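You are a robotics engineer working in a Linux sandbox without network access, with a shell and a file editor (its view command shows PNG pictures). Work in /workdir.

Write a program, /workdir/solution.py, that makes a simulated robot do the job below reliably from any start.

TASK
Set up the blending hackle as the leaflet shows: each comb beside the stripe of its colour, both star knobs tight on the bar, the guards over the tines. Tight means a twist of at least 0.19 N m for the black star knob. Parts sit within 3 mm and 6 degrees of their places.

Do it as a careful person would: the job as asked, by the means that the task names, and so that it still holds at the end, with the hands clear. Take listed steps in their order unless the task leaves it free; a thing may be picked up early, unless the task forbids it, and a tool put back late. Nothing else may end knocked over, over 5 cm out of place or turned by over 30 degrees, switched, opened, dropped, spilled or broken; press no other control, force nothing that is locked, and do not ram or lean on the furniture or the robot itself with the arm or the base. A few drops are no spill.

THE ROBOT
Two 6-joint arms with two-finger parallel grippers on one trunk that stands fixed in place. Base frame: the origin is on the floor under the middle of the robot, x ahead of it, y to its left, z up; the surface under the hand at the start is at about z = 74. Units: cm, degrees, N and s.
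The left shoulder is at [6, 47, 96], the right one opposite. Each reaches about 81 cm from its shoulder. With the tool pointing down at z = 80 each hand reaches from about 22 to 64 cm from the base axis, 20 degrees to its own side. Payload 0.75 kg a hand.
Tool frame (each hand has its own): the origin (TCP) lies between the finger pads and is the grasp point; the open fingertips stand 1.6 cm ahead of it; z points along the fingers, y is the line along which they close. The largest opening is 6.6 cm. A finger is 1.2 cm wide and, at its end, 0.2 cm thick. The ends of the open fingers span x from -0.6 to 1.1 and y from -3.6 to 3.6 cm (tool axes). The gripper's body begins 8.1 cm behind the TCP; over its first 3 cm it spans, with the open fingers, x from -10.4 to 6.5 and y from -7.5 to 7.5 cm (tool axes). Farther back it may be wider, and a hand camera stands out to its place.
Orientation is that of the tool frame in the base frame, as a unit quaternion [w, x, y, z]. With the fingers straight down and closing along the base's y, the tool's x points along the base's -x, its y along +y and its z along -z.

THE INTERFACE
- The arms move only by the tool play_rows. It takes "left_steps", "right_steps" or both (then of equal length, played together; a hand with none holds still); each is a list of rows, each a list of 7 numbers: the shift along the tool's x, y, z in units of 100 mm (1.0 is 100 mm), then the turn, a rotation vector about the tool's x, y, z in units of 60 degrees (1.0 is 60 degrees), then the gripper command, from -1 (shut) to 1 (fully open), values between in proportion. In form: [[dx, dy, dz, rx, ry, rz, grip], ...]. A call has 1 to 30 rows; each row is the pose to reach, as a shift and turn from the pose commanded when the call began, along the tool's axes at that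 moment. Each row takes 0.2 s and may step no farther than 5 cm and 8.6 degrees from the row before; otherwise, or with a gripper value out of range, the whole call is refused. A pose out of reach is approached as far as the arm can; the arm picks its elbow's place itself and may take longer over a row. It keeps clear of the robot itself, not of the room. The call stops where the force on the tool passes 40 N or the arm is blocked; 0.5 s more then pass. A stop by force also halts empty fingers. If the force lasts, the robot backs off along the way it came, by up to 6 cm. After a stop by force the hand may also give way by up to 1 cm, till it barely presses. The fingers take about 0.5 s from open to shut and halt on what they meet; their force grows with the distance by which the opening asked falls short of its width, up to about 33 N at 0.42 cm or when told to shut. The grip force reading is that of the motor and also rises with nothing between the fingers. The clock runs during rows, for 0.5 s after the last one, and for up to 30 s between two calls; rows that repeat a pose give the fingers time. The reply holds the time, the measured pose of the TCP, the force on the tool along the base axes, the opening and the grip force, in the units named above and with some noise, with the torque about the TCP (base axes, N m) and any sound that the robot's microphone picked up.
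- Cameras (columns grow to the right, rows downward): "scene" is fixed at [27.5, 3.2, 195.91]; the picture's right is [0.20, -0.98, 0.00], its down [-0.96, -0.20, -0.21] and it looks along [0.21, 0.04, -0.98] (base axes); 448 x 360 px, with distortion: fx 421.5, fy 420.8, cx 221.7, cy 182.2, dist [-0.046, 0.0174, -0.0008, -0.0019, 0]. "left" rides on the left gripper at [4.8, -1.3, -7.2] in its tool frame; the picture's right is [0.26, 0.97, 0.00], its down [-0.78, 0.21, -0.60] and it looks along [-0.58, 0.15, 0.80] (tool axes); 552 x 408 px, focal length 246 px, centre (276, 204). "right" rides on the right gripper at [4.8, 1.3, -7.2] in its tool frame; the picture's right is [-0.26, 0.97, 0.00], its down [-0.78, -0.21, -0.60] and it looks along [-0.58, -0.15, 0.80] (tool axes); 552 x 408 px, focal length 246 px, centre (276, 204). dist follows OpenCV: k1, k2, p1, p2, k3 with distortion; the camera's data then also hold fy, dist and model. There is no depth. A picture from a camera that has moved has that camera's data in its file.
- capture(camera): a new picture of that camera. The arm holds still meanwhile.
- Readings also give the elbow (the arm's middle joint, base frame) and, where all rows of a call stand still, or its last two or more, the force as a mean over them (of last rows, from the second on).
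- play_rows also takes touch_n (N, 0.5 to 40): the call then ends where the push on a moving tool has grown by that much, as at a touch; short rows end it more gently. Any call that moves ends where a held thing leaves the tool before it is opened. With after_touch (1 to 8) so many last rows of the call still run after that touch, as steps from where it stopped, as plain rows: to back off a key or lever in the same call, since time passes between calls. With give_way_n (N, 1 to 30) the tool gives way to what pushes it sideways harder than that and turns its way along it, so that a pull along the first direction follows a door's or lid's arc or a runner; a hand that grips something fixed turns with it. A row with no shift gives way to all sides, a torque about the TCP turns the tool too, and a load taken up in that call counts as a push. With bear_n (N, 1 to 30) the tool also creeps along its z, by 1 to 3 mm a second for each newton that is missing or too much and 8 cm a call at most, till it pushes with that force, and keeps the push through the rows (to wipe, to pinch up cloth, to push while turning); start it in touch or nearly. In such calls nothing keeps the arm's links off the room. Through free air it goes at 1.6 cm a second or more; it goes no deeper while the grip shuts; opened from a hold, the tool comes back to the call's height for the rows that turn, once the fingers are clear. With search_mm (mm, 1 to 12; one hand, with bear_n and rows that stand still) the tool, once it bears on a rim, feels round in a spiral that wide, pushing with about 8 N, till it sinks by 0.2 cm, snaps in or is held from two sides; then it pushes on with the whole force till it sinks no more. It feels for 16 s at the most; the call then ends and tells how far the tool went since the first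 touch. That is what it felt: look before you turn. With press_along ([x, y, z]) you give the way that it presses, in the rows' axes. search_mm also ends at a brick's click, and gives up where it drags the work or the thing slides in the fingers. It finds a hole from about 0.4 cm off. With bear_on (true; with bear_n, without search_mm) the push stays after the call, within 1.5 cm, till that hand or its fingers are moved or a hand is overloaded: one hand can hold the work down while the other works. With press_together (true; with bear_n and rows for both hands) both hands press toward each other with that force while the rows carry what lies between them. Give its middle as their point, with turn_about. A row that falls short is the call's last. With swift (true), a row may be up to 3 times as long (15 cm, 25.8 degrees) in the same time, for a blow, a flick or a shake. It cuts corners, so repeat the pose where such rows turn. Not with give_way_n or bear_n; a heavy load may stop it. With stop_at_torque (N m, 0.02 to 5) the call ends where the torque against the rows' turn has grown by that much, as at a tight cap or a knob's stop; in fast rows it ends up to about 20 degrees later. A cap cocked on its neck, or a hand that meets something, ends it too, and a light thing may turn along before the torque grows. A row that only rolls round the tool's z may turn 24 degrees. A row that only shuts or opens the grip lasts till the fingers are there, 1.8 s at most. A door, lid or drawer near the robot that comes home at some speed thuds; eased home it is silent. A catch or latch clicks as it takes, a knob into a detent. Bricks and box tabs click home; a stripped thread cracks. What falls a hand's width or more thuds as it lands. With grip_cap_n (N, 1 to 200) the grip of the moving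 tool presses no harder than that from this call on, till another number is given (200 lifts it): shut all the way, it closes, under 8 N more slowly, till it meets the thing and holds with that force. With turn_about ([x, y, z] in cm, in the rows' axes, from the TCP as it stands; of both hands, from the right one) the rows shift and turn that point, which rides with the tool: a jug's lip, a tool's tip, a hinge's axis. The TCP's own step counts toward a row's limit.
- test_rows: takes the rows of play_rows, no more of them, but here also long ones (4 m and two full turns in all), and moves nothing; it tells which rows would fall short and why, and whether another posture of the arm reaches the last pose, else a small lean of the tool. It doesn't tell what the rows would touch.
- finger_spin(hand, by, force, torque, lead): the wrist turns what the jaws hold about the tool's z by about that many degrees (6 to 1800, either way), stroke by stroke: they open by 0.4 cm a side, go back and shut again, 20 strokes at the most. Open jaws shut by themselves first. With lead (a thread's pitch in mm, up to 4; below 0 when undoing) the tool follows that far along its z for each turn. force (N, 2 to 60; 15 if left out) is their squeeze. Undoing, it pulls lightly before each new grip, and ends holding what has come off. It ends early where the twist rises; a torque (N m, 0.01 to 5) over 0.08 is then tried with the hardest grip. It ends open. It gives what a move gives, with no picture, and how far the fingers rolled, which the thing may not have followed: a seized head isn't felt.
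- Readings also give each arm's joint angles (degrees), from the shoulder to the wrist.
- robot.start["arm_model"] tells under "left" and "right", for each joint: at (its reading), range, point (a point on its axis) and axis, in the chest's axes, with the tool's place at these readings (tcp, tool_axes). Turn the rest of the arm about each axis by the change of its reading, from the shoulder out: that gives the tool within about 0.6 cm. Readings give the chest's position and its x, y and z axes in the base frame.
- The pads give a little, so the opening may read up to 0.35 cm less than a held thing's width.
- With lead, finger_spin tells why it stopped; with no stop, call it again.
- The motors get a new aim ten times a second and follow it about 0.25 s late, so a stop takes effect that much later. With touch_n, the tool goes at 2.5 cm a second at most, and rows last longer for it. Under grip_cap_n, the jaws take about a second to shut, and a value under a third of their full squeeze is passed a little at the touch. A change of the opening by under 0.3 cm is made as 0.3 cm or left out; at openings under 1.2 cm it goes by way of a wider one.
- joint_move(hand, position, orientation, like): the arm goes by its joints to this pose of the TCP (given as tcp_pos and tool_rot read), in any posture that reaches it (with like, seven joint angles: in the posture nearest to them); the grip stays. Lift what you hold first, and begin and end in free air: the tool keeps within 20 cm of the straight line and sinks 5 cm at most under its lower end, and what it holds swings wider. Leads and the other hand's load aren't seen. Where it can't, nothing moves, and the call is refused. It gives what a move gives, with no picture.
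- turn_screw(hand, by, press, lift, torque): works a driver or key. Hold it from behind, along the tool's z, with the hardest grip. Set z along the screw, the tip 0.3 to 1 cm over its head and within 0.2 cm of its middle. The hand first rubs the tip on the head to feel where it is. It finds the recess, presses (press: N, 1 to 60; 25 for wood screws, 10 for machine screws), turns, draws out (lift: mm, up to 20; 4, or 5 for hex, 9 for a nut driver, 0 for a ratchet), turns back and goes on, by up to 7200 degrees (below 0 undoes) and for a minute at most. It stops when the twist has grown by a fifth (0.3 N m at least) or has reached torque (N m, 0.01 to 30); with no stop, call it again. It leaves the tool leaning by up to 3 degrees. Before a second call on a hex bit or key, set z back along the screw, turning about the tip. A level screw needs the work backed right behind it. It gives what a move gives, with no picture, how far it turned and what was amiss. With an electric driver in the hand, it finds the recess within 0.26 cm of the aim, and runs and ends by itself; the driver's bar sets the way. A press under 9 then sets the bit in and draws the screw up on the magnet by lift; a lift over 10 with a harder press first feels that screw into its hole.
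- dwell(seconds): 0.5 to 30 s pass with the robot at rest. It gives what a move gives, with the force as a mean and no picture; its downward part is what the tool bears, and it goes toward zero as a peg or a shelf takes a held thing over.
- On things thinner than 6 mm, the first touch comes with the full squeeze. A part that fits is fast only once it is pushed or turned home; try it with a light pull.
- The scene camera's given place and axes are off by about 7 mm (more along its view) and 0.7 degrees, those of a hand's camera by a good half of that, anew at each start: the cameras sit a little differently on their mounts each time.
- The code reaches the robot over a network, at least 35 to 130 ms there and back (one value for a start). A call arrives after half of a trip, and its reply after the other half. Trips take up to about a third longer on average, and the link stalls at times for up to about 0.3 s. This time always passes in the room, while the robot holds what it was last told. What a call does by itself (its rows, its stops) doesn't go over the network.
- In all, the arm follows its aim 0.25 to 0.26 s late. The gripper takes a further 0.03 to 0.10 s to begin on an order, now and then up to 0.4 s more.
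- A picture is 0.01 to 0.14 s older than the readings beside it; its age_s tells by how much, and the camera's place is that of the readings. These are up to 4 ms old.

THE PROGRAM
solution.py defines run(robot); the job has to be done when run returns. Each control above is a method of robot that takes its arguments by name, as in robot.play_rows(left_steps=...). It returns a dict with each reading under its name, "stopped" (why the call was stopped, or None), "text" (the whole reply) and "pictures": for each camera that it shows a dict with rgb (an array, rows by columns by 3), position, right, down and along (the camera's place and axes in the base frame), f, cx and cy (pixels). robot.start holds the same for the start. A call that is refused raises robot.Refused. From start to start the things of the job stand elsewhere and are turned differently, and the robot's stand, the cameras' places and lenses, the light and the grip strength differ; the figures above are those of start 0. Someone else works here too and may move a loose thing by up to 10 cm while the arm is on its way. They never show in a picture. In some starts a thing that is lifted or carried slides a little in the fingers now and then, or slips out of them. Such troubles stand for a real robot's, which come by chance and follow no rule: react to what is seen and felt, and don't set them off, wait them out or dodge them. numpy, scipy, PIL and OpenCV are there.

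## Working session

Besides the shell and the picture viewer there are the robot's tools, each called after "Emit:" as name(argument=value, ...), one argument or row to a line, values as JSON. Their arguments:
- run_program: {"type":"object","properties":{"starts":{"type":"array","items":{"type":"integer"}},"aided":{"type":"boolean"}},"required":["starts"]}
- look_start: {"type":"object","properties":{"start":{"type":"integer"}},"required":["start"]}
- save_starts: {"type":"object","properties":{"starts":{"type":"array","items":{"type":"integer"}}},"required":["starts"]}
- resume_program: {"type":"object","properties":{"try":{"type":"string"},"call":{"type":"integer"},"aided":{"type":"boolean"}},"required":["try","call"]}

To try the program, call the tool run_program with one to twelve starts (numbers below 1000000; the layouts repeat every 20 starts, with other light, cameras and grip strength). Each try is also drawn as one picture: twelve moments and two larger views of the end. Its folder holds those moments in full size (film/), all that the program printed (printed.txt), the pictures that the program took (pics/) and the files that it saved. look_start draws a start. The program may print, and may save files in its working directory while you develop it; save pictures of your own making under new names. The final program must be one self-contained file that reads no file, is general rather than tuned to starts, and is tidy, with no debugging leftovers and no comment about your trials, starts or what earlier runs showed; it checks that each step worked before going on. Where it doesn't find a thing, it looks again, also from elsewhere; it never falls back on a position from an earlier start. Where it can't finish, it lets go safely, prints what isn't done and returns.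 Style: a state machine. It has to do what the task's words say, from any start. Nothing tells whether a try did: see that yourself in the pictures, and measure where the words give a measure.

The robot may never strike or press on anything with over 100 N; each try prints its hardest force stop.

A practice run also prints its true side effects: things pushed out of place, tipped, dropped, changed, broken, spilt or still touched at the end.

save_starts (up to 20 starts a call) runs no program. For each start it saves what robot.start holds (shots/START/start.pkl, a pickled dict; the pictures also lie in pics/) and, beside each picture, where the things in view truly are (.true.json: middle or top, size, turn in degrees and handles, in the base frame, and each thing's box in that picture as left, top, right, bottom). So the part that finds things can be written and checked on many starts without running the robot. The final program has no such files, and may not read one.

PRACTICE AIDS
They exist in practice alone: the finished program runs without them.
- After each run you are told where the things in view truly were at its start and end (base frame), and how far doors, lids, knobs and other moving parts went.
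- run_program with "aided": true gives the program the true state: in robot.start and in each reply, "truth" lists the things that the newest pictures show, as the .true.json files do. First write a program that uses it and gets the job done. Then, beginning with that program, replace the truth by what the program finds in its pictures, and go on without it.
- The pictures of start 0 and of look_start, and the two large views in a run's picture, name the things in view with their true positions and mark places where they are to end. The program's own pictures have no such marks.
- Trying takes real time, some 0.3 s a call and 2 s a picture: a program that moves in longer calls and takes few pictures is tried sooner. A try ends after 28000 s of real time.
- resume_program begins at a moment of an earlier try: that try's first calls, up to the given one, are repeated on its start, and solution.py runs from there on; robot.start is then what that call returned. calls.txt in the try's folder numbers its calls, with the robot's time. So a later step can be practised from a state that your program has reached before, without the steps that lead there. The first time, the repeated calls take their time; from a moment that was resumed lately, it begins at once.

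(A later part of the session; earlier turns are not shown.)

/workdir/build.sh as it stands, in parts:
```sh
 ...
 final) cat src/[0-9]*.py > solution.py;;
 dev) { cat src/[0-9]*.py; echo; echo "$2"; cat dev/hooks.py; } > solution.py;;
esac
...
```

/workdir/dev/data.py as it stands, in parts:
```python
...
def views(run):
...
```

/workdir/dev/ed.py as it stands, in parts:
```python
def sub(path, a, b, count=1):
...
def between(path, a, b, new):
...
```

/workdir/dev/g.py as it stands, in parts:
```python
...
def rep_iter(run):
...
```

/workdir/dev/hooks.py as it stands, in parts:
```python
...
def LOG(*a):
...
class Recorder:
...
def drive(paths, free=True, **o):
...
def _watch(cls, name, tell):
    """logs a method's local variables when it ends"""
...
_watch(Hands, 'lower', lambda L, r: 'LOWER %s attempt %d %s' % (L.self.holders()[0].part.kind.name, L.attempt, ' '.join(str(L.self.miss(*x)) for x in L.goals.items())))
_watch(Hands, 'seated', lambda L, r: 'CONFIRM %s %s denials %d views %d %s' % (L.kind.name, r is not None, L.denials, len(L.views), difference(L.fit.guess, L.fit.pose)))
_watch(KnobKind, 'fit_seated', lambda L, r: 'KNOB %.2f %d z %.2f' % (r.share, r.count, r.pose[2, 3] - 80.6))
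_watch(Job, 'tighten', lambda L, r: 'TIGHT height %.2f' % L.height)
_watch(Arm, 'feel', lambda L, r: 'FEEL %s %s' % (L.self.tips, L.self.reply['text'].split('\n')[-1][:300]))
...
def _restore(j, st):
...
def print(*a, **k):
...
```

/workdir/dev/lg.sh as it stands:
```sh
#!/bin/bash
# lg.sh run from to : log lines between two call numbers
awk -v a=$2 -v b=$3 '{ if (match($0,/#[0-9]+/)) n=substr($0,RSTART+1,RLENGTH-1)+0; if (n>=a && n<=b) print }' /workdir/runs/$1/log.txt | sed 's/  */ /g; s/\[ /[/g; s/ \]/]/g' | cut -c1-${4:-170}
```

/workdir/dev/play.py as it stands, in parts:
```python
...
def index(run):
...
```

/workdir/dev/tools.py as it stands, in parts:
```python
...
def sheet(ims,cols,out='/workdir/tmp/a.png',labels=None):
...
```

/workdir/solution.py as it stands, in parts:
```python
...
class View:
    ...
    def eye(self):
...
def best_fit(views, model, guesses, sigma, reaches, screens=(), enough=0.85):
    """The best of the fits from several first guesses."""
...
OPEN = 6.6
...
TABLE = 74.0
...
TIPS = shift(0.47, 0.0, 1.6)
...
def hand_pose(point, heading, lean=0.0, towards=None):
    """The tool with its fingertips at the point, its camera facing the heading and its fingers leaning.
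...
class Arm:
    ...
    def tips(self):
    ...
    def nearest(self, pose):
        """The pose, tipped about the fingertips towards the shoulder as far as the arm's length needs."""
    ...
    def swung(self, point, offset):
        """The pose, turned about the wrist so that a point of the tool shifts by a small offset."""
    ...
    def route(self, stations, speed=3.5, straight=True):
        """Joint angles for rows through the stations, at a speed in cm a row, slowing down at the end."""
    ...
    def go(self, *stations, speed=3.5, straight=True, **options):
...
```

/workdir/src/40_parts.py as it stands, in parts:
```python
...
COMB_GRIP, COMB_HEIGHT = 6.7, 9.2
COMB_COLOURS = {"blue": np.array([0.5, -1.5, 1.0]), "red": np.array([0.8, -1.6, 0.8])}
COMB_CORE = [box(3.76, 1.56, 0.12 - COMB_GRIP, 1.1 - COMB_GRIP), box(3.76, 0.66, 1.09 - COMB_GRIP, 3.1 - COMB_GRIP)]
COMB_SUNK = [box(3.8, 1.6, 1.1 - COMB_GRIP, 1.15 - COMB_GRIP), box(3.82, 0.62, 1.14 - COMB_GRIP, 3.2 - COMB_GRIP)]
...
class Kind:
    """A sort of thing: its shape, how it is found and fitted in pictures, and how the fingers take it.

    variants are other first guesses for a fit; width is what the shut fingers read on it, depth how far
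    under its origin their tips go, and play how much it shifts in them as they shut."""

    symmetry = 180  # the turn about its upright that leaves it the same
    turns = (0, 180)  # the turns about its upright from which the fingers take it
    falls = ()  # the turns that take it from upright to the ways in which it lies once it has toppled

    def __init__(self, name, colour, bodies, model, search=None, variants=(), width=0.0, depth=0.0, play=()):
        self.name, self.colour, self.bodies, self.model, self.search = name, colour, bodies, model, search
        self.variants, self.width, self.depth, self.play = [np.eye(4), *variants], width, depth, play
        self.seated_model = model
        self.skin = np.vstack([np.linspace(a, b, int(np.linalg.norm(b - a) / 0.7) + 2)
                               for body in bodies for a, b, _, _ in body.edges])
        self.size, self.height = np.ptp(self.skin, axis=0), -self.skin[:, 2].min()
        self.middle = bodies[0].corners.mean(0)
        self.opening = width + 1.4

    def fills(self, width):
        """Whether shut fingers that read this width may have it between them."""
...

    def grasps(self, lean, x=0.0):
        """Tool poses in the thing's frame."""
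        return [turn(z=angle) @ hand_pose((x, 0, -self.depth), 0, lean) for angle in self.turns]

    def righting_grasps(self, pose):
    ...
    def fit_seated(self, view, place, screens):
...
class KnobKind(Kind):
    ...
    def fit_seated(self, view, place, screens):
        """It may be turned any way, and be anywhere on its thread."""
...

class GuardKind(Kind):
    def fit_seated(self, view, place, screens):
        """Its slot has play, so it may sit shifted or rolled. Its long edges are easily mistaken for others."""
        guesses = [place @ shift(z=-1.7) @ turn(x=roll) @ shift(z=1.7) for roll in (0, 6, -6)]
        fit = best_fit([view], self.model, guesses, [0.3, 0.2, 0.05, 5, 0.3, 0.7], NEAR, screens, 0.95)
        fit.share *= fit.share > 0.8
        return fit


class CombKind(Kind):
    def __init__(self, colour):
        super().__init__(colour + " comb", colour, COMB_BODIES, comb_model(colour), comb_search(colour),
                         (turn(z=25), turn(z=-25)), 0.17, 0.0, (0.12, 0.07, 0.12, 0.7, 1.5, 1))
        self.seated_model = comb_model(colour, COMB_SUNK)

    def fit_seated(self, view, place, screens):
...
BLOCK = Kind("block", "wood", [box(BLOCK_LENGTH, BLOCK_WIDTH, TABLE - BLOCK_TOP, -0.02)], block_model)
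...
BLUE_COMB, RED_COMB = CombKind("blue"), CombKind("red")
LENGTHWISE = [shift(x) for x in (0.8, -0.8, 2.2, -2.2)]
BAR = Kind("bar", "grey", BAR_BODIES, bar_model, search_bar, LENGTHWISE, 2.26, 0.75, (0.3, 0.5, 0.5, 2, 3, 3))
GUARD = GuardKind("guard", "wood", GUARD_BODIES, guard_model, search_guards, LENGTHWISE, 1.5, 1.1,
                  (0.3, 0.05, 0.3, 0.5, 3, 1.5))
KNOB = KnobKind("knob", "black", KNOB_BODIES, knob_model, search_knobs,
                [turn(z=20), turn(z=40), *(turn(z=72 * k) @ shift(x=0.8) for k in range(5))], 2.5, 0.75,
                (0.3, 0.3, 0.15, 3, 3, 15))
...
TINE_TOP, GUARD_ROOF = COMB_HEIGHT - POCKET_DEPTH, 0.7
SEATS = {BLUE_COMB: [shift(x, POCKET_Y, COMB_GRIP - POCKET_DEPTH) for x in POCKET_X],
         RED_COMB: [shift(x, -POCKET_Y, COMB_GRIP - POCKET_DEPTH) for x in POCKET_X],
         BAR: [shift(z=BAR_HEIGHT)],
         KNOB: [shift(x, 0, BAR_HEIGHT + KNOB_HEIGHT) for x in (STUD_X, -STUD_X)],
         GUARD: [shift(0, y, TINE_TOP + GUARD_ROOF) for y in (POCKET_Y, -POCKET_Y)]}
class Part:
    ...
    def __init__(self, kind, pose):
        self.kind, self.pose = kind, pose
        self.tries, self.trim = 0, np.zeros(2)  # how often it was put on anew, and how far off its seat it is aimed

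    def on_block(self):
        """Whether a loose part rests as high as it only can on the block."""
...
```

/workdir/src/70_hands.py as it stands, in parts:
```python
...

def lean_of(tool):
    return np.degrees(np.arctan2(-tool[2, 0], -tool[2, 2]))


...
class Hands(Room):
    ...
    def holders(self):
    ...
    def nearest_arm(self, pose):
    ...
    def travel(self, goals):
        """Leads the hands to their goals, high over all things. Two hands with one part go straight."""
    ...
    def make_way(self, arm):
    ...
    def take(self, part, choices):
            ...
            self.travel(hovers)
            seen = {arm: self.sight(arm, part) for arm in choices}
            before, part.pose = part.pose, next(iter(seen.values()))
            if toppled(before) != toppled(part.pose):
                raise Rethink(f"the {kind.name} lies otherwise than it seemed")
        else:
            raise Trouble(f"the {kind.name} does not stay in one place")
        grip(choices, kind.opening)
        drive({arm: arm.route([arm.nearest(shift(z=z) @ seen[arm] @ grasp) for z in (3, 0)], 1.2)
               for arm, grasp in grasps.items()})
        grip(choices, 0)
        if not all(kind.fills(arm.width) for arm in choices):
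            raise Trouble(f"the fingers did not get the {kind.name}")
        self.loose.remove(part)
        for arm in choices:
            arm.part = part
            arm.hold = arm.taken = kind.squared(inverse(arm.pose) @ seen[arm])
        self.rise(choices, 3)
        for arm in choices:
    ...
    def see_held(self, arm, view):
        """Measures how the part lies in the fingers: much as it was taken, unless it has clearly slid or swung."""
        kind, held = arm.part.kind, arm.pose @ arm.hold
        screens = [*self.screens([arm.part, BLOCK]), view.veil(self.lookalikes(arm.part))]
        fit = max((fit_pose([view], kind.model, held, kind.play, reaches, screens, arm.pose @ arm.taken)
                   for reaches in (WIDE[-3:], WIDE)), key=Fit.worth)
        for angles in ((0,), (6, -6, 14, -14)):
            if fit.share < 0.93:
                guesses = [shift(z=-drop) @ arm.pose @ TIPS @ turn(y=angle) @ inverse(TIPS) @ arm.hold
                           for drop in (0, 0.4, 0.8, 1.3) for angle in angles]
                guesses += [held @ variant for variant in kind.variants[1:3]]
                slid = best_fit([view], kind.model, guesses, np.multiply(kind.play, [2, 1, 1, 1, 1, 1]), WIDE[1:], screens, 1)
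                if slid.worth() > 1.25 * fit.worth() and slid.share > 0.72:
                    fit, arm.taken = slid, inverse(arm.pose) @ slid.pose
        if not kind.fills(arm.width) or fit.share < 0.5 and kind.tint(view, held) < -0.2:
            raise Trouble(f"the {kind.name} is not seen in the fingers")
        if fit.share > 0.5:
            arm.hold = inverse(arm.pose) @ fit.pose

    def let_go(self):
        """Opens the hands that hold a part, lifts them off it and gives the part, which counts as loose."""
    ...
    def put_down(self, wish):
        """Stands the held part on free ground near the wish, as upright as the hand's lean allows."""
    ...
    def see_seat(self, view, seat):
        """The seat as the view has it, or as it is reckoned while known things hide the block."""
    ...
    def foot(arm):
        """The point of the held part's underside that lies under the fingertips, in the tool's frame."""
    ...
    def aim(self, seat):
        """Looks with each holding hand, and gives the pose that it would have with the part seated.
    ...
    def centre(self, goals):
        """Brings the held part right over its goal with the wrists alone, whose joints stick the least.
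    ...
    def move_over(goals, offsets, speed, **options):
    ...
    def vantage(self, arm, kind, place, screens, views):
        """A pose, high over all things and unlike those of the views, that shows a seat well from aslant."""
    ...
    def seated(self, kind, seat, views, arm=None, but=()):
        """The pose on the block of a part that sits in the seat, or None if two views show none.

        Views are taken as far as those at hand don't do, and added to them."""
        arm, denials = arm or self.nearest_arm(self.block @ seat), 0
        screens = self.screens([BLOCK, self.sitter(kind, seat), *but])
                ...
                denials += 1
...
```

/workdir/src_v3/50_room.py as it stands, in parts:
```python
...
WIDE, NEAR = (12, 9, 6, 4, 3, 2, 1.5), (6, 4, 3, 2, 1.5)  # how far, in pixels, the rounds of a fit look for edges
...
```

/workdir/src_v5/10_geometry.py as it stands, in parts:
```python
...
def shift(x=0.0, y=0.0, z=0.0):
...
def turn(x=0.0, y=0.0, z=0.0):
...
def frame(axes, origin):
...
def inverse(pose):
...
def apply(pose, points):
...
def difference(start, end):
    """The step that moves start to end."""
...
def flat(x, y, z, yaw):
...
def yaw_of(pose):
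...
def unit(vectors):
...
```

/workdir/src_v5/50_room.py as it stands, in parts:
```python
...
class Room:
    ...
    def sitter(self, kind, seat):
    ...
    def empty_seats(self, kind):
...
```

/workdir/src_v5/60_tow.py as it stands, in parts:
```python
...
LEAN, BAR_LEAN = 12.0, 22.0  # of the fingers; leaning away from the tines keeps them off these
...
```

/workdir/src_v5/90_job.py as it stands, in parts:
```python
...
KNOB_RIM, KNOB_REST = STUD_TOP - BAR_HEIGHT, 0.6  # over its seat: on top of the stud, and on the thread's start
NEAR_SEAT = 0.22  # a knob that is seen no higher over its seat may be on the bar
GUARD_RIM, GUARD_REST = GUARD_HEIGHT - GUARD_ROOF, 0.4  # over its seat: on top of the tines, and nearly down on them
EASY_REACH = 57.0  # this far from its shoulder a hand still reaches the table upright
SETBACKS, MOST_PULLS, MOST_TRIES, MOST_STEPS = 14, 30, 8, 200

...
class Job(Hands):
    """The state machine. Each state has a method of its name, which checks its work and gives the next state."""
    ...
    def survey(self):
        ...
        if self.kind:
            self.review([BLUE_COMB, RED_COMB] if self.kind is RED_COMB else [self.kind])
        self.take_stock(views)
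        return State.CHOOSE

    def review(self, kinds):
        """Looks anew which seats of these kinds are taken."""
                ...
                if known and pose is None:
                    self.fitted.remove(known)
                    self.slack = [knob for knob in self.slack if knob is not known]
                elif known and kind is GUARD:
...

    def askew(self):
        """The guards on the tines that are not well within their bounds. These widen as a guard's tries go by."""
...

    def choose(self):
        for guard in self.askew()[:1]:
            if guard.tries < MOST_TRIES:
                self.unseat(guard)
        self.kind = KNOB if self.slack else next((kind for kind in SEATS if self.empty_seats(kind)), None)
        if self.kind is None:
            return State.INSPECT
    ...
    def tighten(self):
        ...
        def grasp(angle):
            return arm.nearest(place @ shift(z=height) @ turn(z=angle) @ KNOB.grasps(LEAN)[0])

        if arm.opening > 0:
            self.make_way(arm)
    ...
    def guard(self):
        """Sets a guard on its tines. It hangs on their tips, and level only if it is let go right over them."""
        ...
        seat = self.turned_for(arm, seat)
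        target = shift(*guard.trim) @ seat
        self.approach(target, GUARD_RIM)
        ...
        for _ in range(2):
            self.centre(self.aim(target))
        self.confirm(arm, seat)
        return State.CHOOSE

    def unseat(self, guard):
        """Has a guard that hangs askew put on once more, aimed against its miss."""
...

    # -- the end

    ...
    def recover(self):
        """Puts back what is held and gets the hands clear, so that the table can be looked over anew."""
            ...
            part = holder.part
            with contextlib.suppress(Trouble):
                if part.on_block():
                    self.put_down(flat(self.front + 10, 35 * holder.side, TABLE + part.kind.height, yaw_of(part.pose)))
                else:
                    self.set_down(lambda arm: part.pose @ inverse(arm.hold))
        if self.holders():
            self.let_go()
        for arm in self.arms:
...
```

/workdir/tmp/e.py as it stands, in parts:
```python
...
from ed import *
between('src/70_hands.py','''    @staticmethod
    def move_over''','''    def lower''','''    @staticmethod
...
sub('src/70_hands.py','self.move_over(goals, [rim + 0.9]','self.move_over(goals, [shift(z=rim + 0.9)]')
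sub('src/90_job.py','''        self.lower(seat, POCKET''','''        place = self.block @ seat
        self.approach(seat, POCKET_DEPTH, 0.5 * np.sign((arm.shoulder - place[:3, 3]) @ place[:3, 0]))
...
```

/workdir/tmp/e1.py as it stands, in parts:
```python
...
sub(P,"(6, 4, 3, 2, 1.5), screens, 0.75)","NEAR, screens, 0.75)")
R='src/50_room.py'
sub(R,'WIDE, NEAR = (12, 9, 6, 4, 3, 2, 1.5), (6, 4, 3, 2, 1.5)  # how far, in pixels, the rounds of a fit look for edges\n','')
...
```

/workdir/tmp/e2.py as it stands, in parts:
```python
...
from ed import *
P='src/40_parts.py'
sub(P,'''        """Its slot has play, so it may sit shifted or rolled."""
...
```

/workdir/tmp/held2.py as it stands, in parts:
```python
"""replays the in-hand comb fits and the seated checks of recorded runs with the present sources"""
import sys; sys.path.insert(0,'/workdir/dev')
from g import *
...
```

```bash
cd /workdir; for r in 205 206 207 208 209 216 218 219; do echo -n "$r: "; grep "CONFIRM guard True" runs/028_start$r/log.txt | sed 's/.*\[/[/; s/  */ /g; s/\[ /[/' | awk '{gsub(/[\[\]]/,""); printf "(%s %s r%s) ",$1,$2,$4}'; echo; done; grep "=== GUARD" runs/028_start20[59]/log.txt runs/028_start216/log.txt; cat dev/res.py dev/ex13.py
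```

```text
205: (-0.05 -0.11 r-0.08) (-0.12 -0. r-2.22) (0.13 0.07 r1.23) (0.1 -0.04 r2.63) 
206: (-0.01 0.04 r1.86) (0.1 0.09 r-0.99) (0.02 0.07 r1.54) (-0.05 0.13 r-0.88) 
207: (0.17 -0.25 r6.32) (-0.29 -0.17 r3.83) (0.17 -0.01 r-4.44) (0.06 -0.1 r-0.63) (0. -0.07 r6.17) (0.01 -0.03 r5.74) (0.04 0.2 r-4.12) (0.04 -0.23 r4.18) (0.11 -0.11 r-0.22) 
208: (-0.2 0.34 r-9.14) (0.04 -0.07 r5.15) (0.02 -0.15 r5.29) (-0.05 0.35 r-8.94) (-0.01 0.2 r-4.83) (-0.11 0.36 r-8.93) (0.04 -0.12 r8.82) (0.06 -0.13 r9.18) (0.02 0.37 r-9.12) (0.01 0.26 r-6.71) (0.01 0.18 r-2.45) (-0.05 0.24 r-6.81) (0.04 -0.21 r8.44) (-0.02 0.16 r-4.43) (0.13 0.01 r3.78) (-0.1 0.28 r-11.43) (-0.11 -0.08 r1.12) (0.13 0.19 r-2.26) (0.06 0.23 r-7.38) 
209: (0.03 0.11 r-1.42) (-0.05 0.03 r0.46) (-0.04 0.18 r-5.86) (-0.04 -0.21 r8.81) (0.03 0.09 r-2.97) (0.06 -0.06 r3.65) (0.08 0.03 r-0.59) 
216: (-0.07 -0.23 r6.26) (0.08 0.18 r-9.38) (0.07 -0.1 r0.65) (-0.05 -0.19 r2.36) (-0.03 0.05 r-3.03) (0.05 -0.01 r1.91) 
218: (0.04 -0.12 r-1.55) (0.28 -0.07 r-2.49) (0.28 -0.34 r8.24) (-0.17 -0.3 r6.85) (-0.06 -0.12 r0.13) (-0.12 0.29 r-7.79) (0.12 0.13 r-0.34) (-0.18 -0.05 r4.06) 
219: (0.07 -0.28 r7.7) (0.28 -0.29 r13.7) (-0.13 0.07 r-4.81) (-0.08 0.21 r-5.09) (0.07 -0.34 r9.55) (0.02 -0.2 r7.02) (0.03 0.08 r-2.36) 
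runs/028_start205/log.txt:=== GUARD #726 t1458 real 2537
runs/028_start205/log.txt:=== GUARD #756 t1492 real 2588
runs/028_start209/log.txt:=== GUARD #712 t1348 real 2152
runs/028_start209/log.txt:=== GUARD #747 t1388 real 2203
runs/028_start209/log.txt:=== GUARD #780 t1427 real 2264
runs/028_start209/log.txt:=== GUARD #808 t1461 real 2316
runs/028_start209/log.txt:=== GUARD #831 t1491 real 2351
runs/028_start216/log.txt:=== GUARD #694 t1315 real 2159
runs/028_start216/log.txt:=== GUARD #730 t1355 real 2227
runs/028_start216/log.txt:=== GUARD #784 t1408 real 2322
runs/028_start216/log.txt:=== GUARD #823 t1446 real 2401
"""res.py RUN CALL : prints a RESUME line for the state that began at this call"""
import sys,pickle,base64
f=open(f'/workdir/runs/{sys.argv[1]}/states.pkl','rb')
while True:
    s=pickle.load(f)
    if s[0]==int(sys.argv[2]): break
print('RESUME = %r'%base64.b64encode(pickle.dumps(s)).decode())

# ---- guard experiment
def TRUTH(j, tag):
    rep = j.robot.capture(camera='scene')
    T = rep.get('truth') or []
    if isinstance(T, dict): T = T.get('things', T)
    LOG('TRUTH', tag, '#%d' % j.robot.n, [(t['name'][:6], t['centre'], t['yaw'], t['tilt'], t['foot_top_z']) for t in T if 'guard' in t['name'] or 'block' in t['name']])
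def place(j, arm, seat, mode):
    j.approach(seat, GUARD_RIM)
    def tw(goals, a): return {arm: goal @ arm.hold @ turn(z=a) @ inverse(arm.hold) for arm, goal in goals.items()}
    if mode == 'A': j.lower(seat, GUARD_RIM, 0.1, twist=2.0)
    elif mode == 'B': j.lower(seat, GUARD_RIM, 0.1, twist=0.0)
    elif mode == 'C': j.lower(seat, GUARD_RIM, 0.1, twist=4.0)
    else:
        goals = j.hover(seat, GUARD_RIM + 0.3)
        j.move_over(j.centre(goals), [shift(z=0.25)], 0.4, free=False)
        for _ in range(2):
            goals = j.centre(j.aim(seat))
        a = {'D': 0.0, 'E': 2.5, 'F': 4.0}[mode]
        if a:
            arm.go(arm.pose @ arm.hold @ turn(z=a) @ inverse(arm.hold), free=False)
    j.aim(seat)
def experiment(j):
    rng = np.random.default_rng(1)
    arm = j.right
    seats = sorted(j.empty_seats(GUARD), key=lambda seat: -(j.block @ seat)[0, 3])
    guards = j.queue(GUARD)
    for k in range(36):
        guard, seat = guards[k % 2], seats[k % 2]
        mode = 'ABCDEF'[k // 2 % 6]
        try:
            if guard in j.fitted:
                j.fitted.remove(guard); j.loose.append(guard); guard.pose = j.block @ guard.pose
            j.take(guard, {arm: GUARD.grasps(LEAN, -GUARD_GRIP)})
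            seat = j.turned_for(arm, seat)
            place(j, arm, seat, mode)
            TRUTH(j, '%d %s held' % (k, mode))
            j.let_go()
            j.loose.remove(guard); j.fitted.append(guard); guard.pose = seat
            views = []
            screens = j.screens([BLOCK, guard])
            for _ in range(3):
                arm.opening = OPEN
                j.travel({arm: j.vantage(arm, GUARD, j.block @ seat, screens, views)})
                views.append(arm.view()); views[-1].block = j.see_seat(views[-1], np.eye(4))
                f = GUARD.fit_seated(views[-1], views[-1].block @ seat, screens)
                LOG('FIT', k, '#%d' % views[-1].n, f.count, f.expected, difference(views[-1].block @ seat, f.pose))
            TRUTH(j, '%d %s free' % (k, mode))
        except Trouble as e:
            LOG('TROUBLE', k, e)
            if j.holders(): j.let_go()
def run(robot):
    global JOB
    import base64
    r = Recorder(robot); JOB = Job(r)
    n, name, st = _pickle.loads(base64.b64decode(RESUME)); _restore(JOB, st); r.n = n
    r.start = dict(r.start, pictures={h: robot.capture(camera=h)['pictures'][h] for h in ('left', 'right')})
    try: experiment(JOB)
    except Exception as e: LOG(_tb.format_exc()); print('EXC', repr(e))
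```

```bash
cd /workdir; python - <<'E'
import sys; sys.path.insert(0,'/workdir/dev')
from ed import *
P,H,J,R,T='src/40_parts.py','src/70_hands.py','src/90_job.py','src/50_room.py','src/60_tow.py'
# deeper grips
sub(P,'''    def grasps(self, lean, x=0.0):
        """Tool poses in the thing's frame."""
        return [turn(z=angle) @ hand_pose((x, 0, -self.depth), 0, lean) for angle in self.turns]
''','''    def grasps(self, lean, x=0.0, depth=None):
        """Tool poses in the thing's frame."""
        z = 0.55 * np.sin(np.radians(lean)) - (depth or self.depth)
        return [turn(z=angle) @ hand_pose((x, 0, z), 0, lean) for angle in self.turns]
''')
sub(P,'''under its origin their tips go,''','''under its origin their lowest corners go,''')
sub(P,'''(turn(z=25), turn(z=-25)), 0.17, 0.0, (0.12''','''[turn(z=25), turn(z=-25), *TIPPED], 0.17, 0.2, (0.12''')
sub(P,'''COMB_CORE = [''','''TIPPED = [shift(z=0.45 - COMB_GRIP) @ turn(y=angle) @ shift(z=COMB_GRIP) for angle in (13, -13)]  # one end on a rim
COMB_CORE = [''')
sub(P,'LENGTHWISE, 2.26, 0.75,','LENGTHWISE, 2.26, 1.25,')
sub(P,'LENGTHWISE, 1.5, 1.1,','LENGTHWISE, 1.5, 1.9,')
sub(P,'for k in range(5))], 2.5, 0.75,','for k in range(5))], 2.5, 1.6,')
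sub(P,'''        self.opening = width + 1.4
''','''        self.opening = width + self.spare
''')
sub(P,'''    falls = ()  #''','''    spare = 1.4  # how much wider than it the fingers open
    falls = ()  #''')
sub(P,'''class GuardKind(Kind):
''','''class GuardKind(Kind):
    spare = 1.1

    def roll(self, view, held, screens):
        """By how many degrees it hangs rolled, if it has swung about the tines' tips from where it was held."""
        def model(eye):
            rows = self.model(eye - [0, 0, GUARD_ROOF])
            rows[:, 2] += GUARD_ROOF
            return rows

        fit = best_fit([view], model, [held @ shift(z=-GUARD_ROOF) @ turn(x=roll) for roll in (0, 4, -4, 8, -8)],
                       [0.02, 0.005, 0.02, 8, 0.05, 0.05], NEAR[2:], screens, 1)
        return np.degrees(fit.pose[2, 1]) if fit.share > 0.6 else 0.0

''')
sub(P,'''self.tries, self.trim = 0, np.zeros(2)  # how often it was put on anew, and how far off its seat it is aimed''','''self.tries, self.trim = 0, 0.0  # how often it was put on anew, and how far along its seat it is aimed''')
# in-hand fits
between(H,'''        for angles in ((0,), (6, -6, 14, -14)):''','''                guesses += [held''','''        for doubt, drops, angles in SLIDES:
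            if fit.share < doubt:
                guesses = [shift(z=-drop) @ arm.pose @ TIPS @ turn(y=angle) @ inverse(TIPS) @ arm.hold
                           for drop in drops for angle in angles]
''')
sub(H,'''

def lean_of''','''# How a part may have slid in the fingers: the share of its edges under which that is tried, its drops, its swings.
SLIDES = [(0.93, (0, 0.4, 0.8, 1.3), (0,)), (0.93, (0, 0.4, 0.8, 1.3), (6, -6, 14, -14)), (0.75, (-0.5, -1), (0,))]


def lean_of''')
sub(H,'''        drive({arm: arm.route([arm.nearest(shift(z=z) @ seen[arm] @ grasp) for z in (3, 0)], 1.2)
               for arm, grasp in grasps.items()})
''','''        goals = {arm: seen[arm] @ grasp for arm, grasp in grasps.items()}
        self.move_over(goals, [shift(z=3), shift()], 1.2)
        if any(arm.tips[2] > (goal @ TIPS)[2, 3] + 0.2 for arm, goal in goals.items()):
            self.move_over(goals, [shift()], 0.4)
''')
between(H,'''        """The pose on the block of a part that sits in the seat, or None if two views show none.''',None,'''        """The pose on the block of a part that sits in the seat, or None.

        Views are taken as far as those at hand don't do, and added to them."""
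        arm, shares, pose = arm or self.nearest_arm(self.block @ seat), [], None
        screens = self.screens([BLOCK, self.sitter(kind, seat), *but])
        for number in range(len(views) + 3):
            if number == len(views):
                if len(shares) >= 2 and np.mean(shares) < 0.6:
                    break
                self.make_way(arm)
                arm.opening = OPEN
                self.travel({arm: self.vantage(arm, kind, self.block @ seat, screens, views)})
                views.append(arm.view())
                views[-1].block = self.see_seat(views[-1], np.eye(4))
            view = views[number]
            fit = kind.fit_seated(view, view.block @ seat, screens)
            if fit.expected >= 25 and unit(view.eye - apply(fit.pose, kind.middle))[2] < 0.95:
                pose, shares = inverse(view.block) @ fit.pose, [*shares, fit.share]
                if fit.share > 0.75:
                    return pose
        return pose if len(shares) >= 2 and np.mean(shares) > 0.66 else None
''')
# the job
sub(J,'''            self.review([BLUE_COMB, RED_COMB] if self.kind is RED_COMB else [self.kind])
''','''            self.review([self.kind])
            if self.empty_seats(BAR):
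                self.review(list(SEATS)[:list(SEATS).index(self.kind)])
''')
sub(J,'''                    self.fitted.remove(known)
                    self.slack = [knob''','''                    self.unseat(known)
                    self.slack = [knob''')
sub(J,'''            if guard.tries < MOST_TRIES:
                self.unseat(guard)
''','''            if guard.tries < MOST_TRIES:
                guard.trim = np.clip(guard.trim - 0.6 * guard.pose[0, 3], -0.15, 0.15)
                self.unseat(guard)
''')
between(J,'''    def unseat(self, guard):''','''    # -- the end''','''    def poise(self, arm):
        """Shifts the held guard on the tines' tips till it stays level whenever the fingers open."""
        for _ in range(7):
            grip([arm], GUARD.opening)
            free = arm.view()
            grip([arm], 0)
            self.see_held(arm, arm.view())
            held = arm.pose @ arm.hold
            roll = GUARD.roll(free, held, self.screens([arm.part]))
            if abs(roll) < 1.5:
                break
            arm.go(arm.swung(self.foot(arm), SHIFT_FOR_ROLL * roll * held[:3, 1]), free=False)

''')
sub(J,'''    def askew(self):''','''    def unseat(self, part):
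        """Has a fitted part count as loose again, so that it is put on once more."""
        part.tries += 1
        part.pose = self.block @ part.pose
        self.fitted.remove(part)
        self.loose.append(part)

    def askew(self):''')
sub(J,'''        target = shift(*guard.trim) @ seat''','''        target = shift(guard.trim) @ seat''')
sub(J,'''        for _ in range(2):
            self.centre(self.aim(target))
''','''        self.centre(self.aim(target))
        self.poise(arm)
''')
sub(J,'''EASY_REACH =''','''SHIFT_FOR_ROLL = 0.014  # cm that a guard is off the tines' middle for each degree that it rolls
EASY_REACH =''')
sub(J,'KNOB.grasps(LEAN)[0])\n\n        if arm.opening','KNOB.grasps(LEAN, depth=TURNING_DEPTH)[0])\n\n        if arm.opening')
sub(J,'NEAR_SEAT =','TURNING_DEPTH = 0.87  # the fingers turn a knob by its lobes, and keep well off the bar\nNEAR_SEAT =')
sub(J,'SETBACKS, MOST_PULLS, MOST_TRIES, MOST_STEPS = 14, 30, 8, 200','SETBACKS, MOST_PULLS, MOST_TRIES, MOST_STEPS = 14, 30, 6, 200')
sub(J,'''            with contextlib.suppress(Trouble):
                if part.on_block():
                    self.put_down(flat(self.front + 10, 35 * holder.side, TABLE + part.kind.height, yaw_of(part.pose)))
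                else:
''','''            with contextlib.suppress(Trouble):
                if not any(part.kind.fills(arm.width) for arm in self.holders()):
                    self.let_go()
                elif part.on_block():
                    self.put_down(flat(self.front + 10, 35 * holder.side, TABLE + part.kind.height, yaw_of(part.pose)))
                else:
''')
sub('dev/hooks.py',"'CONFIRM %s %s denials %d views %d %s' % (L.kind.name, r is not None, L.denials,","'CONFIRM %s %s shares %s views %d %s' % (L.kind.name, r is not None, np.array(L.shares),")
sub('dev/hooks.py',"_watch(Job, 'tighten'","_watch(GuardKind, 'roll', lambda L, r: 'ROLL %.1f held %.1f %s' % (r, np.degrees(L.held[2, 1]), difference(L.held @ shift(z=-GUARD_ROOF), L.fit.pose)))\n_watch(Job, 'tighten'")
E
grep -n "def shift" -A3 src/10_geometry.py; grep -n "TINE_TOP, GUARD_ROOF" src/*.py
cat > dev/ex14.py <<'E'

# ---- guard experiment
def TRUTH(j, tag):
    rep = j.robot.capture(camera='scene')
    T = rep.get('truth') or []
    if isinstance(T, dict): T = T.get('things', T)
    LOG('TRUTH', tag, '#%d' % j.robot.n, [(t['name'][:6], t['centre'], t['yaw'], t['tilt']) for t in T if 'guard' in t['name'] or 'block' in t['name']])
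_g2 = grip
def grip(arms, opening):
    _g2(arms, opening)
    fr = _sys._getframe(1)
    if fr.f_code.co_name == 'poise' and opening > 0: TRUTH(JOB, 'open')
def experiment(j):
    for k in range(8):
        try:
            if not j.empty_seats(GUARD):
                j.unseat([p for p in j.fitted if p.kind is GUARD][0])
            j.kind = GUARD
            LOG('=== TRY', k); j.guard(); TRUTH(j, '%d free' % k)
        except Trouble as e:
            LOG('TROUBLE', k, e); j.recover(); j.survey()
def run(robot):
    global JOB
    import base64
    r = Recorder(robot); JOB = Job(r)
    n, name, st = _pickle.loads(base64.b64decode(RESUME)); _restore(JOB, st); r.n = n
    for p in JOB.loose: p.trim = 0.0
    r.start = dict(r.start, pictures={h: robot.capture(camera=h)['pictures'][h] for h in ('left', 'right')})
    try: experiment(JOB)
    except Exception as e: LOG(_tb.format_exc()); print('EXC', repr(e))
E
./build.sh dev "" && cat dev/ex14.py >> solution.py && python dev/res.py 028_start216 694 >> solution.py && python -m py_compile solution.py; sed -n '694,696p' runs/028_start216/calls.txt | cut -c1-150
```

```text
14:def shift(x=0.0, y=0.0, z=0.0):
15-    pose = np.eye(4)
16-    pose[:3, 3] = x, y, z
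17-    return pose
src/40_parts.py:305:TINE_TOP, GUARD_ROOF = COMB_HEIGHT - POCKET_DEPTH, 0.7
694 1315.4 s play_rows
695 1319.3 s play_rows
696 1319.3 s capture
```

Emit:
resume_program(
  try="028_start216",
  call=694,
  aided=true,
)

```text
start 216: the program ran to its end; ended at 1624 s after 329 calls; force stops 0; side effects: none; picture: runs/029_start216/film.png
truly, at the start (base frame, cm): hackle block middle [47.6, 3.4, 76.8], turned 15.0 degrees; fine blue comb middle [60.6, 39.8, 79.2], turned 145.0 degrees; fine blue comb middle [45.3, 35.5, 79.2], turned 175.0 degrees; fine blue comb middle [42.0, 26.2, 79.2], turned 111.0 degrees; fine blue comb middle [57.9, 27.1, 79.2], turned 159.0 degrees; coarse red comb middle [56.6, 33.3, 79.2], turned -99.0 degrees; coarse red comb middle [54.1, 38.5, 79.2], turned -1.0 degrees; coarse red comb middle [49.9, 24.5, 79.2], turned 166.0 degrees; coarse red comb middle [33.9, 34.9, 79.2], turned 129.0 degrees; clamp bar middle [46.4, -21.6, 75.9], turned 7.0 degrees; tine guard middle [48.8, -27.6, 76.6], turned 5.0 degrees; tine guard middle [47.7, -33.0, 76.6], turned 7.0 degrees; black star knob middle [33.1, -43.0, 75.5], turned -5.0 degrees; black star knob middle [50.2, -40.4, 75.5], turned 45.0 degrees; hackle bar tray middle [47.4, -30.0, 74.6], turned -83.0 degrees; hackle comb tray middle [47.7, 34.4, 74.6], turned -97.0 degrees
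truly, at the end (base frame, cm): hackle block middle [40.5, 3.6, 76.8], turned 73.0 degrees; fine blue comb middle [39.5, 6.2, 81.0], turned 73.0 degrees; fine blue comb middle [36.9, -2.4, 81.0], turned 73.0 degrees; fine blue comb middle [38.2, 1.9, 81.0], turned 73.0 degrees; fine blue comb middle [40.8, 10.6, 81.0], turned 74.0 degrees; coarse red comb middle [44.1, 9.6, 81.0], turned -107.0 degrees; coarse red comb middle [41.5, 1.0, 81.0], turned -107.0 degrees; coarse red comb middle [40.1, -3.3, 81.0], turned 73.0 degrees; clamp bar middle [40.5, 3.7, 78.2], turned 73.0 degrees; tine guard middle [38.8, 4.2, 85.0], turned 74.0 degrees; tine guard middle [42.0, 3.0, 85.0], turned 73.0 degrees; black star knob middle [44.0, 15.3, 79.7], turned -161.0 degrees; black star knob middle [36.9, -8.1, 79.7], turned 150.0 degrees; hackle comb tray middle [47.7, 34.4, 74.6], turned -97.0 degrees; hackle bar tray middle [47.4, -30.0, 74.6], turned -83.0 degrees
```

```bash
cd /workdir; grep "=== TRY\|ROLL\|TRUTH\|CONFIRM\|TROUBLE\|!!!\|EXC\|real time" runs/029_start216/log.txt | sed "s/  */ /g; s/\[ /[/g; s/('hackle[^)]*),\? *//; s/'tine g', //g" | cut -c1-150 | head -120
```

```text
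=== TRY 0
TRUTH open #724 [([48.8, -27.6, 76.6], 5.0, 0), ([42.1, 3.0, 85.0], 73.0, 4)]
 roll #725r share 0.88 n 150 ROLL 1.5 held 0.6 [0.02 0.01 -0.04 0.88 -0.02 -0.11]
 seated #731r share 0.95 n 186 CONFIRM guard True shares [0.95] views 1 [-0.15 -0.42 -0.05 12.68 -0.3 0.17]
TRUTH 0 free #732 [([48.8, -27.6, 76.6], 5.0, 0), ([42.1, 3.0, 85.0], 73.0, 8)]
=== TRY 1
TRUTH open #758 [([38.9, 4.0, 85.0], 73.0, 1), ([42.1, 3.0, 85.0], 73.0, 8)]
 roll #759r share 0.89 n 149 ROLL -0.5 held -0.3 [0.01 0. -0.01 -0.15 -0.02 -0.11]
 seated #765r share 0.90 n 175 CONFIRM guard True shares [0.9] views 1 [-0.1 -0.07 -0.06 -1.23 -0.21 0.15]
TRUTH 1 free #766 [([38.9, 4.0, 85.0], 73.0, 1), ([42.1, 3.0, 85.0], 73.0, 8)]
=== TRY 2
TRUTH open #797 [([38.9, 4.0, 85.0], 73.0, 1), ([42.1, 3.1, 85.0], 73.0, 6)]
 roll #798l share 0.86 n 150 ROLL 6.1 held -1.5 [-0. -0. 0.02 7.61 -0.02 -0.01]
TRUTH open #803 [([38.9, 4.0, 85.0], 73.0, 1), ([42.1, 3.2, 85.0], 73.0, 4)]
 roll #804l share 0.90 n 151 ROLL 3.7 held -0.7 [-0.01 0.01 -0.03 4.37 0.04 0.12]
TRUTH open #809 [([38.9, 4.0, 85.0], 73.0, 1), ([42.1, 3.1, 85.0], 73.0, 3)]
 roll #810l share 0.92 n 155 ROLL 3.2 held -1.1 [-0.02 0.01 -0.04 4.31 0.02 0.1 ]
TRUTH open #815 [([38.9, 4.0, 85.0], 73.0, 1), ([42.1, 3.1, 85.0], 73.0, 5)]
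 roll #816l share 0.87 n 152 ROLL 4.7 held -0.9 [-0.01 0.01 -0.03 5.64 0.02 0.08]
TRUTH open #821 [([38.9, 4.0, 85.0], 73.0, 1), ([42.1, 3.1, 85.0], 73.0, 7)]
 roll #822l share 0.84 n 147 ROLL 6.6 held -1.3 [-0. 0. -0.01 7.91 0.01 0.07]
TRUTH open #827 [([38.9, 4.0, 85.0], 73.0, 1), ([42.1, 3.1, 85.0], 73.0, 7)]
 roll #828l share 0.90 n 157 ROLL 6.3 held -1.7 [0. -0. 0.02 7.97 -0.02 -0.02]
TRUTH open #833 [([38.9, 4.0, 85.0], 73.0, 1), ([42.1, 3.1, 85.0], 73.0, 5)]
 roll #834l share 0.87 n 152 ROLL 4.8 held -1.9 [-0.01 0. -0.01 6.7 -0. 0.03]
 seated #841l share 0.96 n 160 CONFIRM guard True shares [0.96] views 1 [0.01 -0.12 -0.05 1.39 0.23 -0.2 ]
TRUTH 2 free #842 [([38.9, 4.0, 85.0], 73.0, 1), ([42.1, 3.1, 85.0], 73.0, 2)]
=== TRY 3
TRUTH open #864 [([38.9, 4.2, 85.0], 73.0, 0), ([42.1, 3.1, 85.0], 73.0, 2)]
 roll #865l share 0.89 n 150 ROLL -0.9 held -0.8 [0.01 -0. 0.01 -0.07 -0.01 -0.04]
 seated #871l share 0.97 n 155 CONFIRM guard True shares [0.97] views 1 [0.01 -0.15 -0.01 3.9 0.04 0.3 ]
TRUTH 3 free #872 [([38.9, 4.2, 85.0], 73.0, 5), ([42.1, 3.1, 85.0], 73.0, 2)]
=== TRY 4
TRUTH open #906 [([38.8, 4.2, 85.0], 74.0, 0), ([42.1, 3.1, 85.0], 74.0, 1)]
 roll #907l share 0.89 n 151 ROLL -0.2 held -0.7 [-0.01 0. -0.01 0.58 0.01 0.04]
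 seated #913l share 0.97 n 161 CONFIRM guard True shares [0.97] views 1 [-0. -0.13 -0.05 0.83 0.19 0.24]
TRUTH 4 free #914 [([38.9, 4.2, 85.0], 74.0, 1), ([42.1, 3.1, 85.0], 74.0, 2)]
=== TRY 5
TRUTH open #939 [([38.9, 4.2, 85.0], 73.0, 1), ([42.1, 3.1, 85.0], 74.0, 2)]
 roll #940l share 0.76 n 126 ROLL -1.1 held 0.4 [0.01 -0.01 0.03 -1.46 -0.01 -0.07]
 seated #946l share 0.98 n 157 CONFIRM guard True shares [0.98] views 1 [0. -0.02 -0.02 -1.18 0.02 0.35]
TRUTH 5 free #947 [([38.9, 4.2, 85.0], 73.0, 0), ([42.1, 3.1, 85.0], 74.0, 2)]
=== TRY 6
TRUTH open #979 [([38.8, 4.2, 85.0], 73.0, 0), ([42.1, 3.0, 85.0], 72.0, 1)]
 roll #980l share 0.59 n 98 ROLL 0.0 held -0.1 [0.02 -0. -0.01 -2.28 0.01 -0.02]
 seated #986l share 0.94 n 160 CONFIRM guard True shares [0.94] views 1 [-0.16 0.11 -0.06 -6.96 0.27 -0.08]
TRUTH 6 free #987 [([38.8, 4.2, 85.0], 74.0, 2), ([42.0, 3.0, 85.0], 73.0, 6)]
=== TRY 7
TRUTH open #1013 [([38.9, 4.2, 85.0], 73.0, 1), ([42.0, 3.0, 85.0], 73.0, 8)]
 roll #1014l share 0.70 n 118 ROLL 1.4 held -0.4 [0.02 -0.02 0.06 1.86 -0.03 -0.12]
 seated #1020l share 0.99 n 156 CONFIRM guard True shares [0.99] views 1 [0.01 0.06 -0.04 -4.92 0.06 0.38]
TRUTH 7 free #1021 [([38.8, 4.2, 85.0], 74.0, 4), ([42.0, 3.0, 85.0], 73.0, 8)]
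```

```bash
cd /workdir; dev/lg.sh 029_start216 716 731 150 | grep -v "see_block\|TRUTH"; echo; dev/lg.sh 029_start216 792 840 140 | grep "rows\|ROLL\|see_held"; echo; dev/lg.sh 029_start216 860 870 140 | grep "rows\|ROLL\|see_held\|grip"
```

```text
 #716 t1342 r rows 4 tip [39.79 -2.57 84.58] miss [-0.05 -0.14 -0.04] lean 11 w 1.47 F [-2.3, -2.8, 2.3] push [1.63 2.29 -0.71] twist 0.05
 lower LOWER guard attempt 0 [-0.06 -0.14 0.16]
 see_held #717r share 0.98 n 118 guard moved [-0.03 0.03 0.33 0.38 -1.49 -0.03]
 aim #717r MISS [-0.07 -0.14 0.24]
 #718 t1344 r rows 2 tip [39.82 -2.52 84.54] miss [-0.03 -0.09 -0.06] lean 11 w 1.47 F [-1.9, -2.8, 2.4] 
 #719 t1344 r rows 2 tip [39.82 -2.52 84.54] miss [-0.03 -0.09 -0.02] lean 11 w 1.47 F [-3.6, -3.5, 2.3] 
 #720 t1346 r rows 2 tip [39.87 -2.48 84.52] miss [0.02 -0.04 -0.04] lean 11 w 1.47 F [0.1, 1.1, 2.4] 
 #721 t1346 r rows 1 tip [39.87 -2.48 84.51] miss [0.02 -0.05 -0.01] lean 11 w 1.47 F [0.0, 0.3, 3.7] 
 #722 t1347 r rows 1 tip [39.87 -2.48 84.51] miss [0.02 -0.05 -0.01] lean 11 w 1.47 F [1.1, -0.2, 3.3] 
 centre CENTRE 4 [0.02 -0.05 0.17]
 #723 grip r 2.6 -> 2.57 0.2
 #726 grip r 0.0 -> 1.5 32.6
 see_held #727r share 0.98 n 118 guard moved [-0.11 0.11 0.56 1. -1.65 0.2]
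 roll #725r share 0.88 n 150 ROLL 1.5 held 0.6 [0.02 0.01 -0.04 0.88 -0.02 -0.11]
 #728 grip r 2.6 -> 2.6 0.0
 #729 t1352 r rows 5 tip [39.72 -2.4 87.73] miss [-0.13 0.09 -0.18] lean 11 w 2.6 F [0.9, 1.4, -5.3] 
 #730 t1355 r rows 9 tip [39.12 1.08 88.13] miss [0.19 -0.09 0.12] lean 10 w 6.6 F [-6.4, -9.5, -0.9] 
 seated #731r share 0.95 n 186 CONFIRM guard True shares [0.95] views 1 [-0.15 -0.42 -0.05 12.68 -0.3 0.17]

 #792 t1421 l rows 2 tip [42.96 8.08 84.65] miss [-0.18 0.03 -0.04] lean 12 w 1.47 F [-8.3, 6.0, 1.2] 
 #793 t1422 l rows 2 tip [42.99 8.06 84.64] miss [-0.15 0.01 -0.01] lean 12 w 1.47 F [-1.5, 0.6, 2.2] 
 #794 t1423 l rows 2 tip [43.1 8.02 84.62] miss [-0.05 -0.03 -0.02] lean 11 w 1.47 F [-2.5, 2.1, 2.3] 
 #795 t1424 l rows 2 tip [43.18 7.98 84.58] miss [0.05 -0.07 -0.03] lean 11 w 1.47 F [2.4, -2.4, 3.8] 
 see_held #800l share 0.97 n 118 guard moved [-0.01 -0.03 0.01 -0.41 0.87 0.11]
 roll #798l share 0.86 n 150 ROLL 6.1 held -1.5 [-0. -0. 0.02 7.61 -0.02 -0.01]
 #801 t1428 l rows 1 tip [43.18 8.03 84.57] miss [0.03 0.02 -0.01] lean 11 w 1.5 F [-3.5, 4.4, 3.1] push [-0.37 0.28 0.84] twist 0.02
 see_held #806l share 0.95 n 116 guard moved [0.02 -0.02 0.08 0.41 0.79 0.1]
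 roll #804l share 0.90 n 151 ROLL 3.7 held -0.7 [-0.01 0.01 -0.03 4.37 0.04 0.12]
 #807 t1432 l rows 1 tip [43.19 8.02 84.57] miss [0. 0.01 -0.01] lean 11 w 1.47 F [-4.5, 3.7, 2.4] push [-0.18 0.17 0.29] twist 0.04
 see_held #812l share 0.97 n 118 guard moved [-0.01 -0.02 0.04 0.03 0.9 0.02]
 roll #810l share 0.92 n 155 ROLL 3.2 held -1.1 [-0.02 0.01 -0.04 4.31 0.02 0.1]
 #813 t1436 l rows 1 tip [43.21 8.01 84.58] miss [0.01 -0. 0.] lean 11 w 1.5 F [-3.8, 4.3, 3.1] push [-0.36 0.39 0.1] twist 0.00
 see_held #818l share 0.96 n 117 guard moved [-0. -0.02 0.04 0.34 0.83 -0.01]
 roll #816l share 0.87 n 152 ROLL 4.7 held -0.9 [-0.01 0.01 -0.03 5.64 0.02 0.08]
 #819 t1440 l rows 1 tip [43.2 8.02 84.62] miss [0.03 -0.01 -0.01] lean 11 w 1.5 F [-4.3, 3.4, 2.4] push [-0.53 0.5 0.51] twist 0.02
 see_held #824l share 0.97 n 118 guard moved [-0.02 -0. 0.02 -0.03 0.96 -0.14]
 roll #822l share 0.84 n 147 ROLL 6.6 held -1.3 [-0. 0. -0.01 7.91 0.01 0.07]
 #825 t1444 l rows 1 tip [43.19 8.02 84.63] miss [0.03 -0. -0.01] lean 11 w 1.5 F [-4.8, 4.2, 2.1] push [-1.01 0.97 1.45] twist 0.02
 see_held #830l share 0.98 n 119 guard moved [-0.03 -0.02 0. -0.38 1.01 0.1]
 roll #828l share 0.90 n 157 ROLL 6.3 held -1.7 [0. -0. 0.02 7.97 -0.02 -0.02]
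 #831 t1448 l rows 1 tip [43.2 8.06 84.65] miss [0.05 0.04 0.01] lean 11 w 1.5 F [-5.2, 3.3, 2.0] push [-0.35 0.14 0.91] twist 0.00
 see_held #836l share 0.97 n 117 guard moved [-0.04 -0.03 0.03 -0.48 1.1 0.25]
 roll #834l share 0.87 n 152 ROLL 4.8 held -1.9 [-0.01 0. -0.01 6.7 -0. 0.03]
 #837 t1452 l rows 1 tip [43.15 8.09 84.63] miss [-0.03 0.02 -0.02] lean 11 w 1.5 F [-4.7, 4.0, 1.6] push [0.9 -0.9 -1.08] twist 0.03
 #839 t1455 l rows 5 tip [43.1 8.22 87.97] miss [-0.06 0.08 -0.14] lean 11 w 2.6 F [-0.8, -0.3, -6.1] 
 #840 t1457 l rows 6 tip [36.07 7.79 88.23] miss [0.29 -0.01 0.22] lean 10 w 6.6 F [10.1, -11.0, -0.7] 

 #860 t1476 l rows 4 tip [39.97 9.04 84.67] miss [0.06 -0.05 0.14] lean 12 w 1.47 F [1.3, -1.6, 3.5] push [1.23 -1.5 -1.67] twist 0.03
 see_held #861l share 0.99 n 121 guard moved [-0. -0.04 0.03 0.18 0.09 0.25]
 #862 t1477 l rows 2 tip [39.9 9.09 84.6] miss [0.01 -0.01 -0.06] lean 12 w 1.47 F [2.0, -2.2, 2.5] 
 #863 grip l 2.6 -> 2.57 0.0
 #866 grip l 0.0 -> 1.5 32.9
 see_held #867l share 0.93 n 116 guard moved [0.03 -0.01 -0.04 -0.59 -0.54 0.59]
 roll #865l share 0.89 n 150 ROLL -0.9 held -0.8 [0.01 -0. 0.01 -0.07 -0.01 -0.04]
 #868 grip l 2.6 -> 2.6 0.1
 #869 t1484 l rows 5 tip [39.68 9.15 87.81] miss [-0.18 0.04 -0.26] lean 12 w 2.6 F [0.8, -0.3, -6.0] 
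 #870 t1486 l rows 6 tip [32.6 8.71 88.19] miss [0.11 -0.09 0.18] lean 10 w 6.6 F [8.1, -10.2, -1.1] 
```

```bash
cd /workdir; cat > tmp/p.py <<'E'
import sys; sys.path.insert(0,'/workdir/dev')
from g import *
ims=[];lab=[]
want=(723,725,727,863,865,867,978,980,982)
for n,k,kw,rep in rep_iter('029_start216'):
    m=n+694
    if k=='capture' and kw['camera']!='scene' and (722<=m<=728 or 862<=m<=868 or 977<=m<=983):
        im=rep['pictures'][kw['camera']]['rgb'][::-1,::-1]; ims.append(np.ascontiguousarray(im)); lab.append(m)
sheet(ims,2,labels=lab)
E
python tmp/p.py
```

```text
(no output)
```

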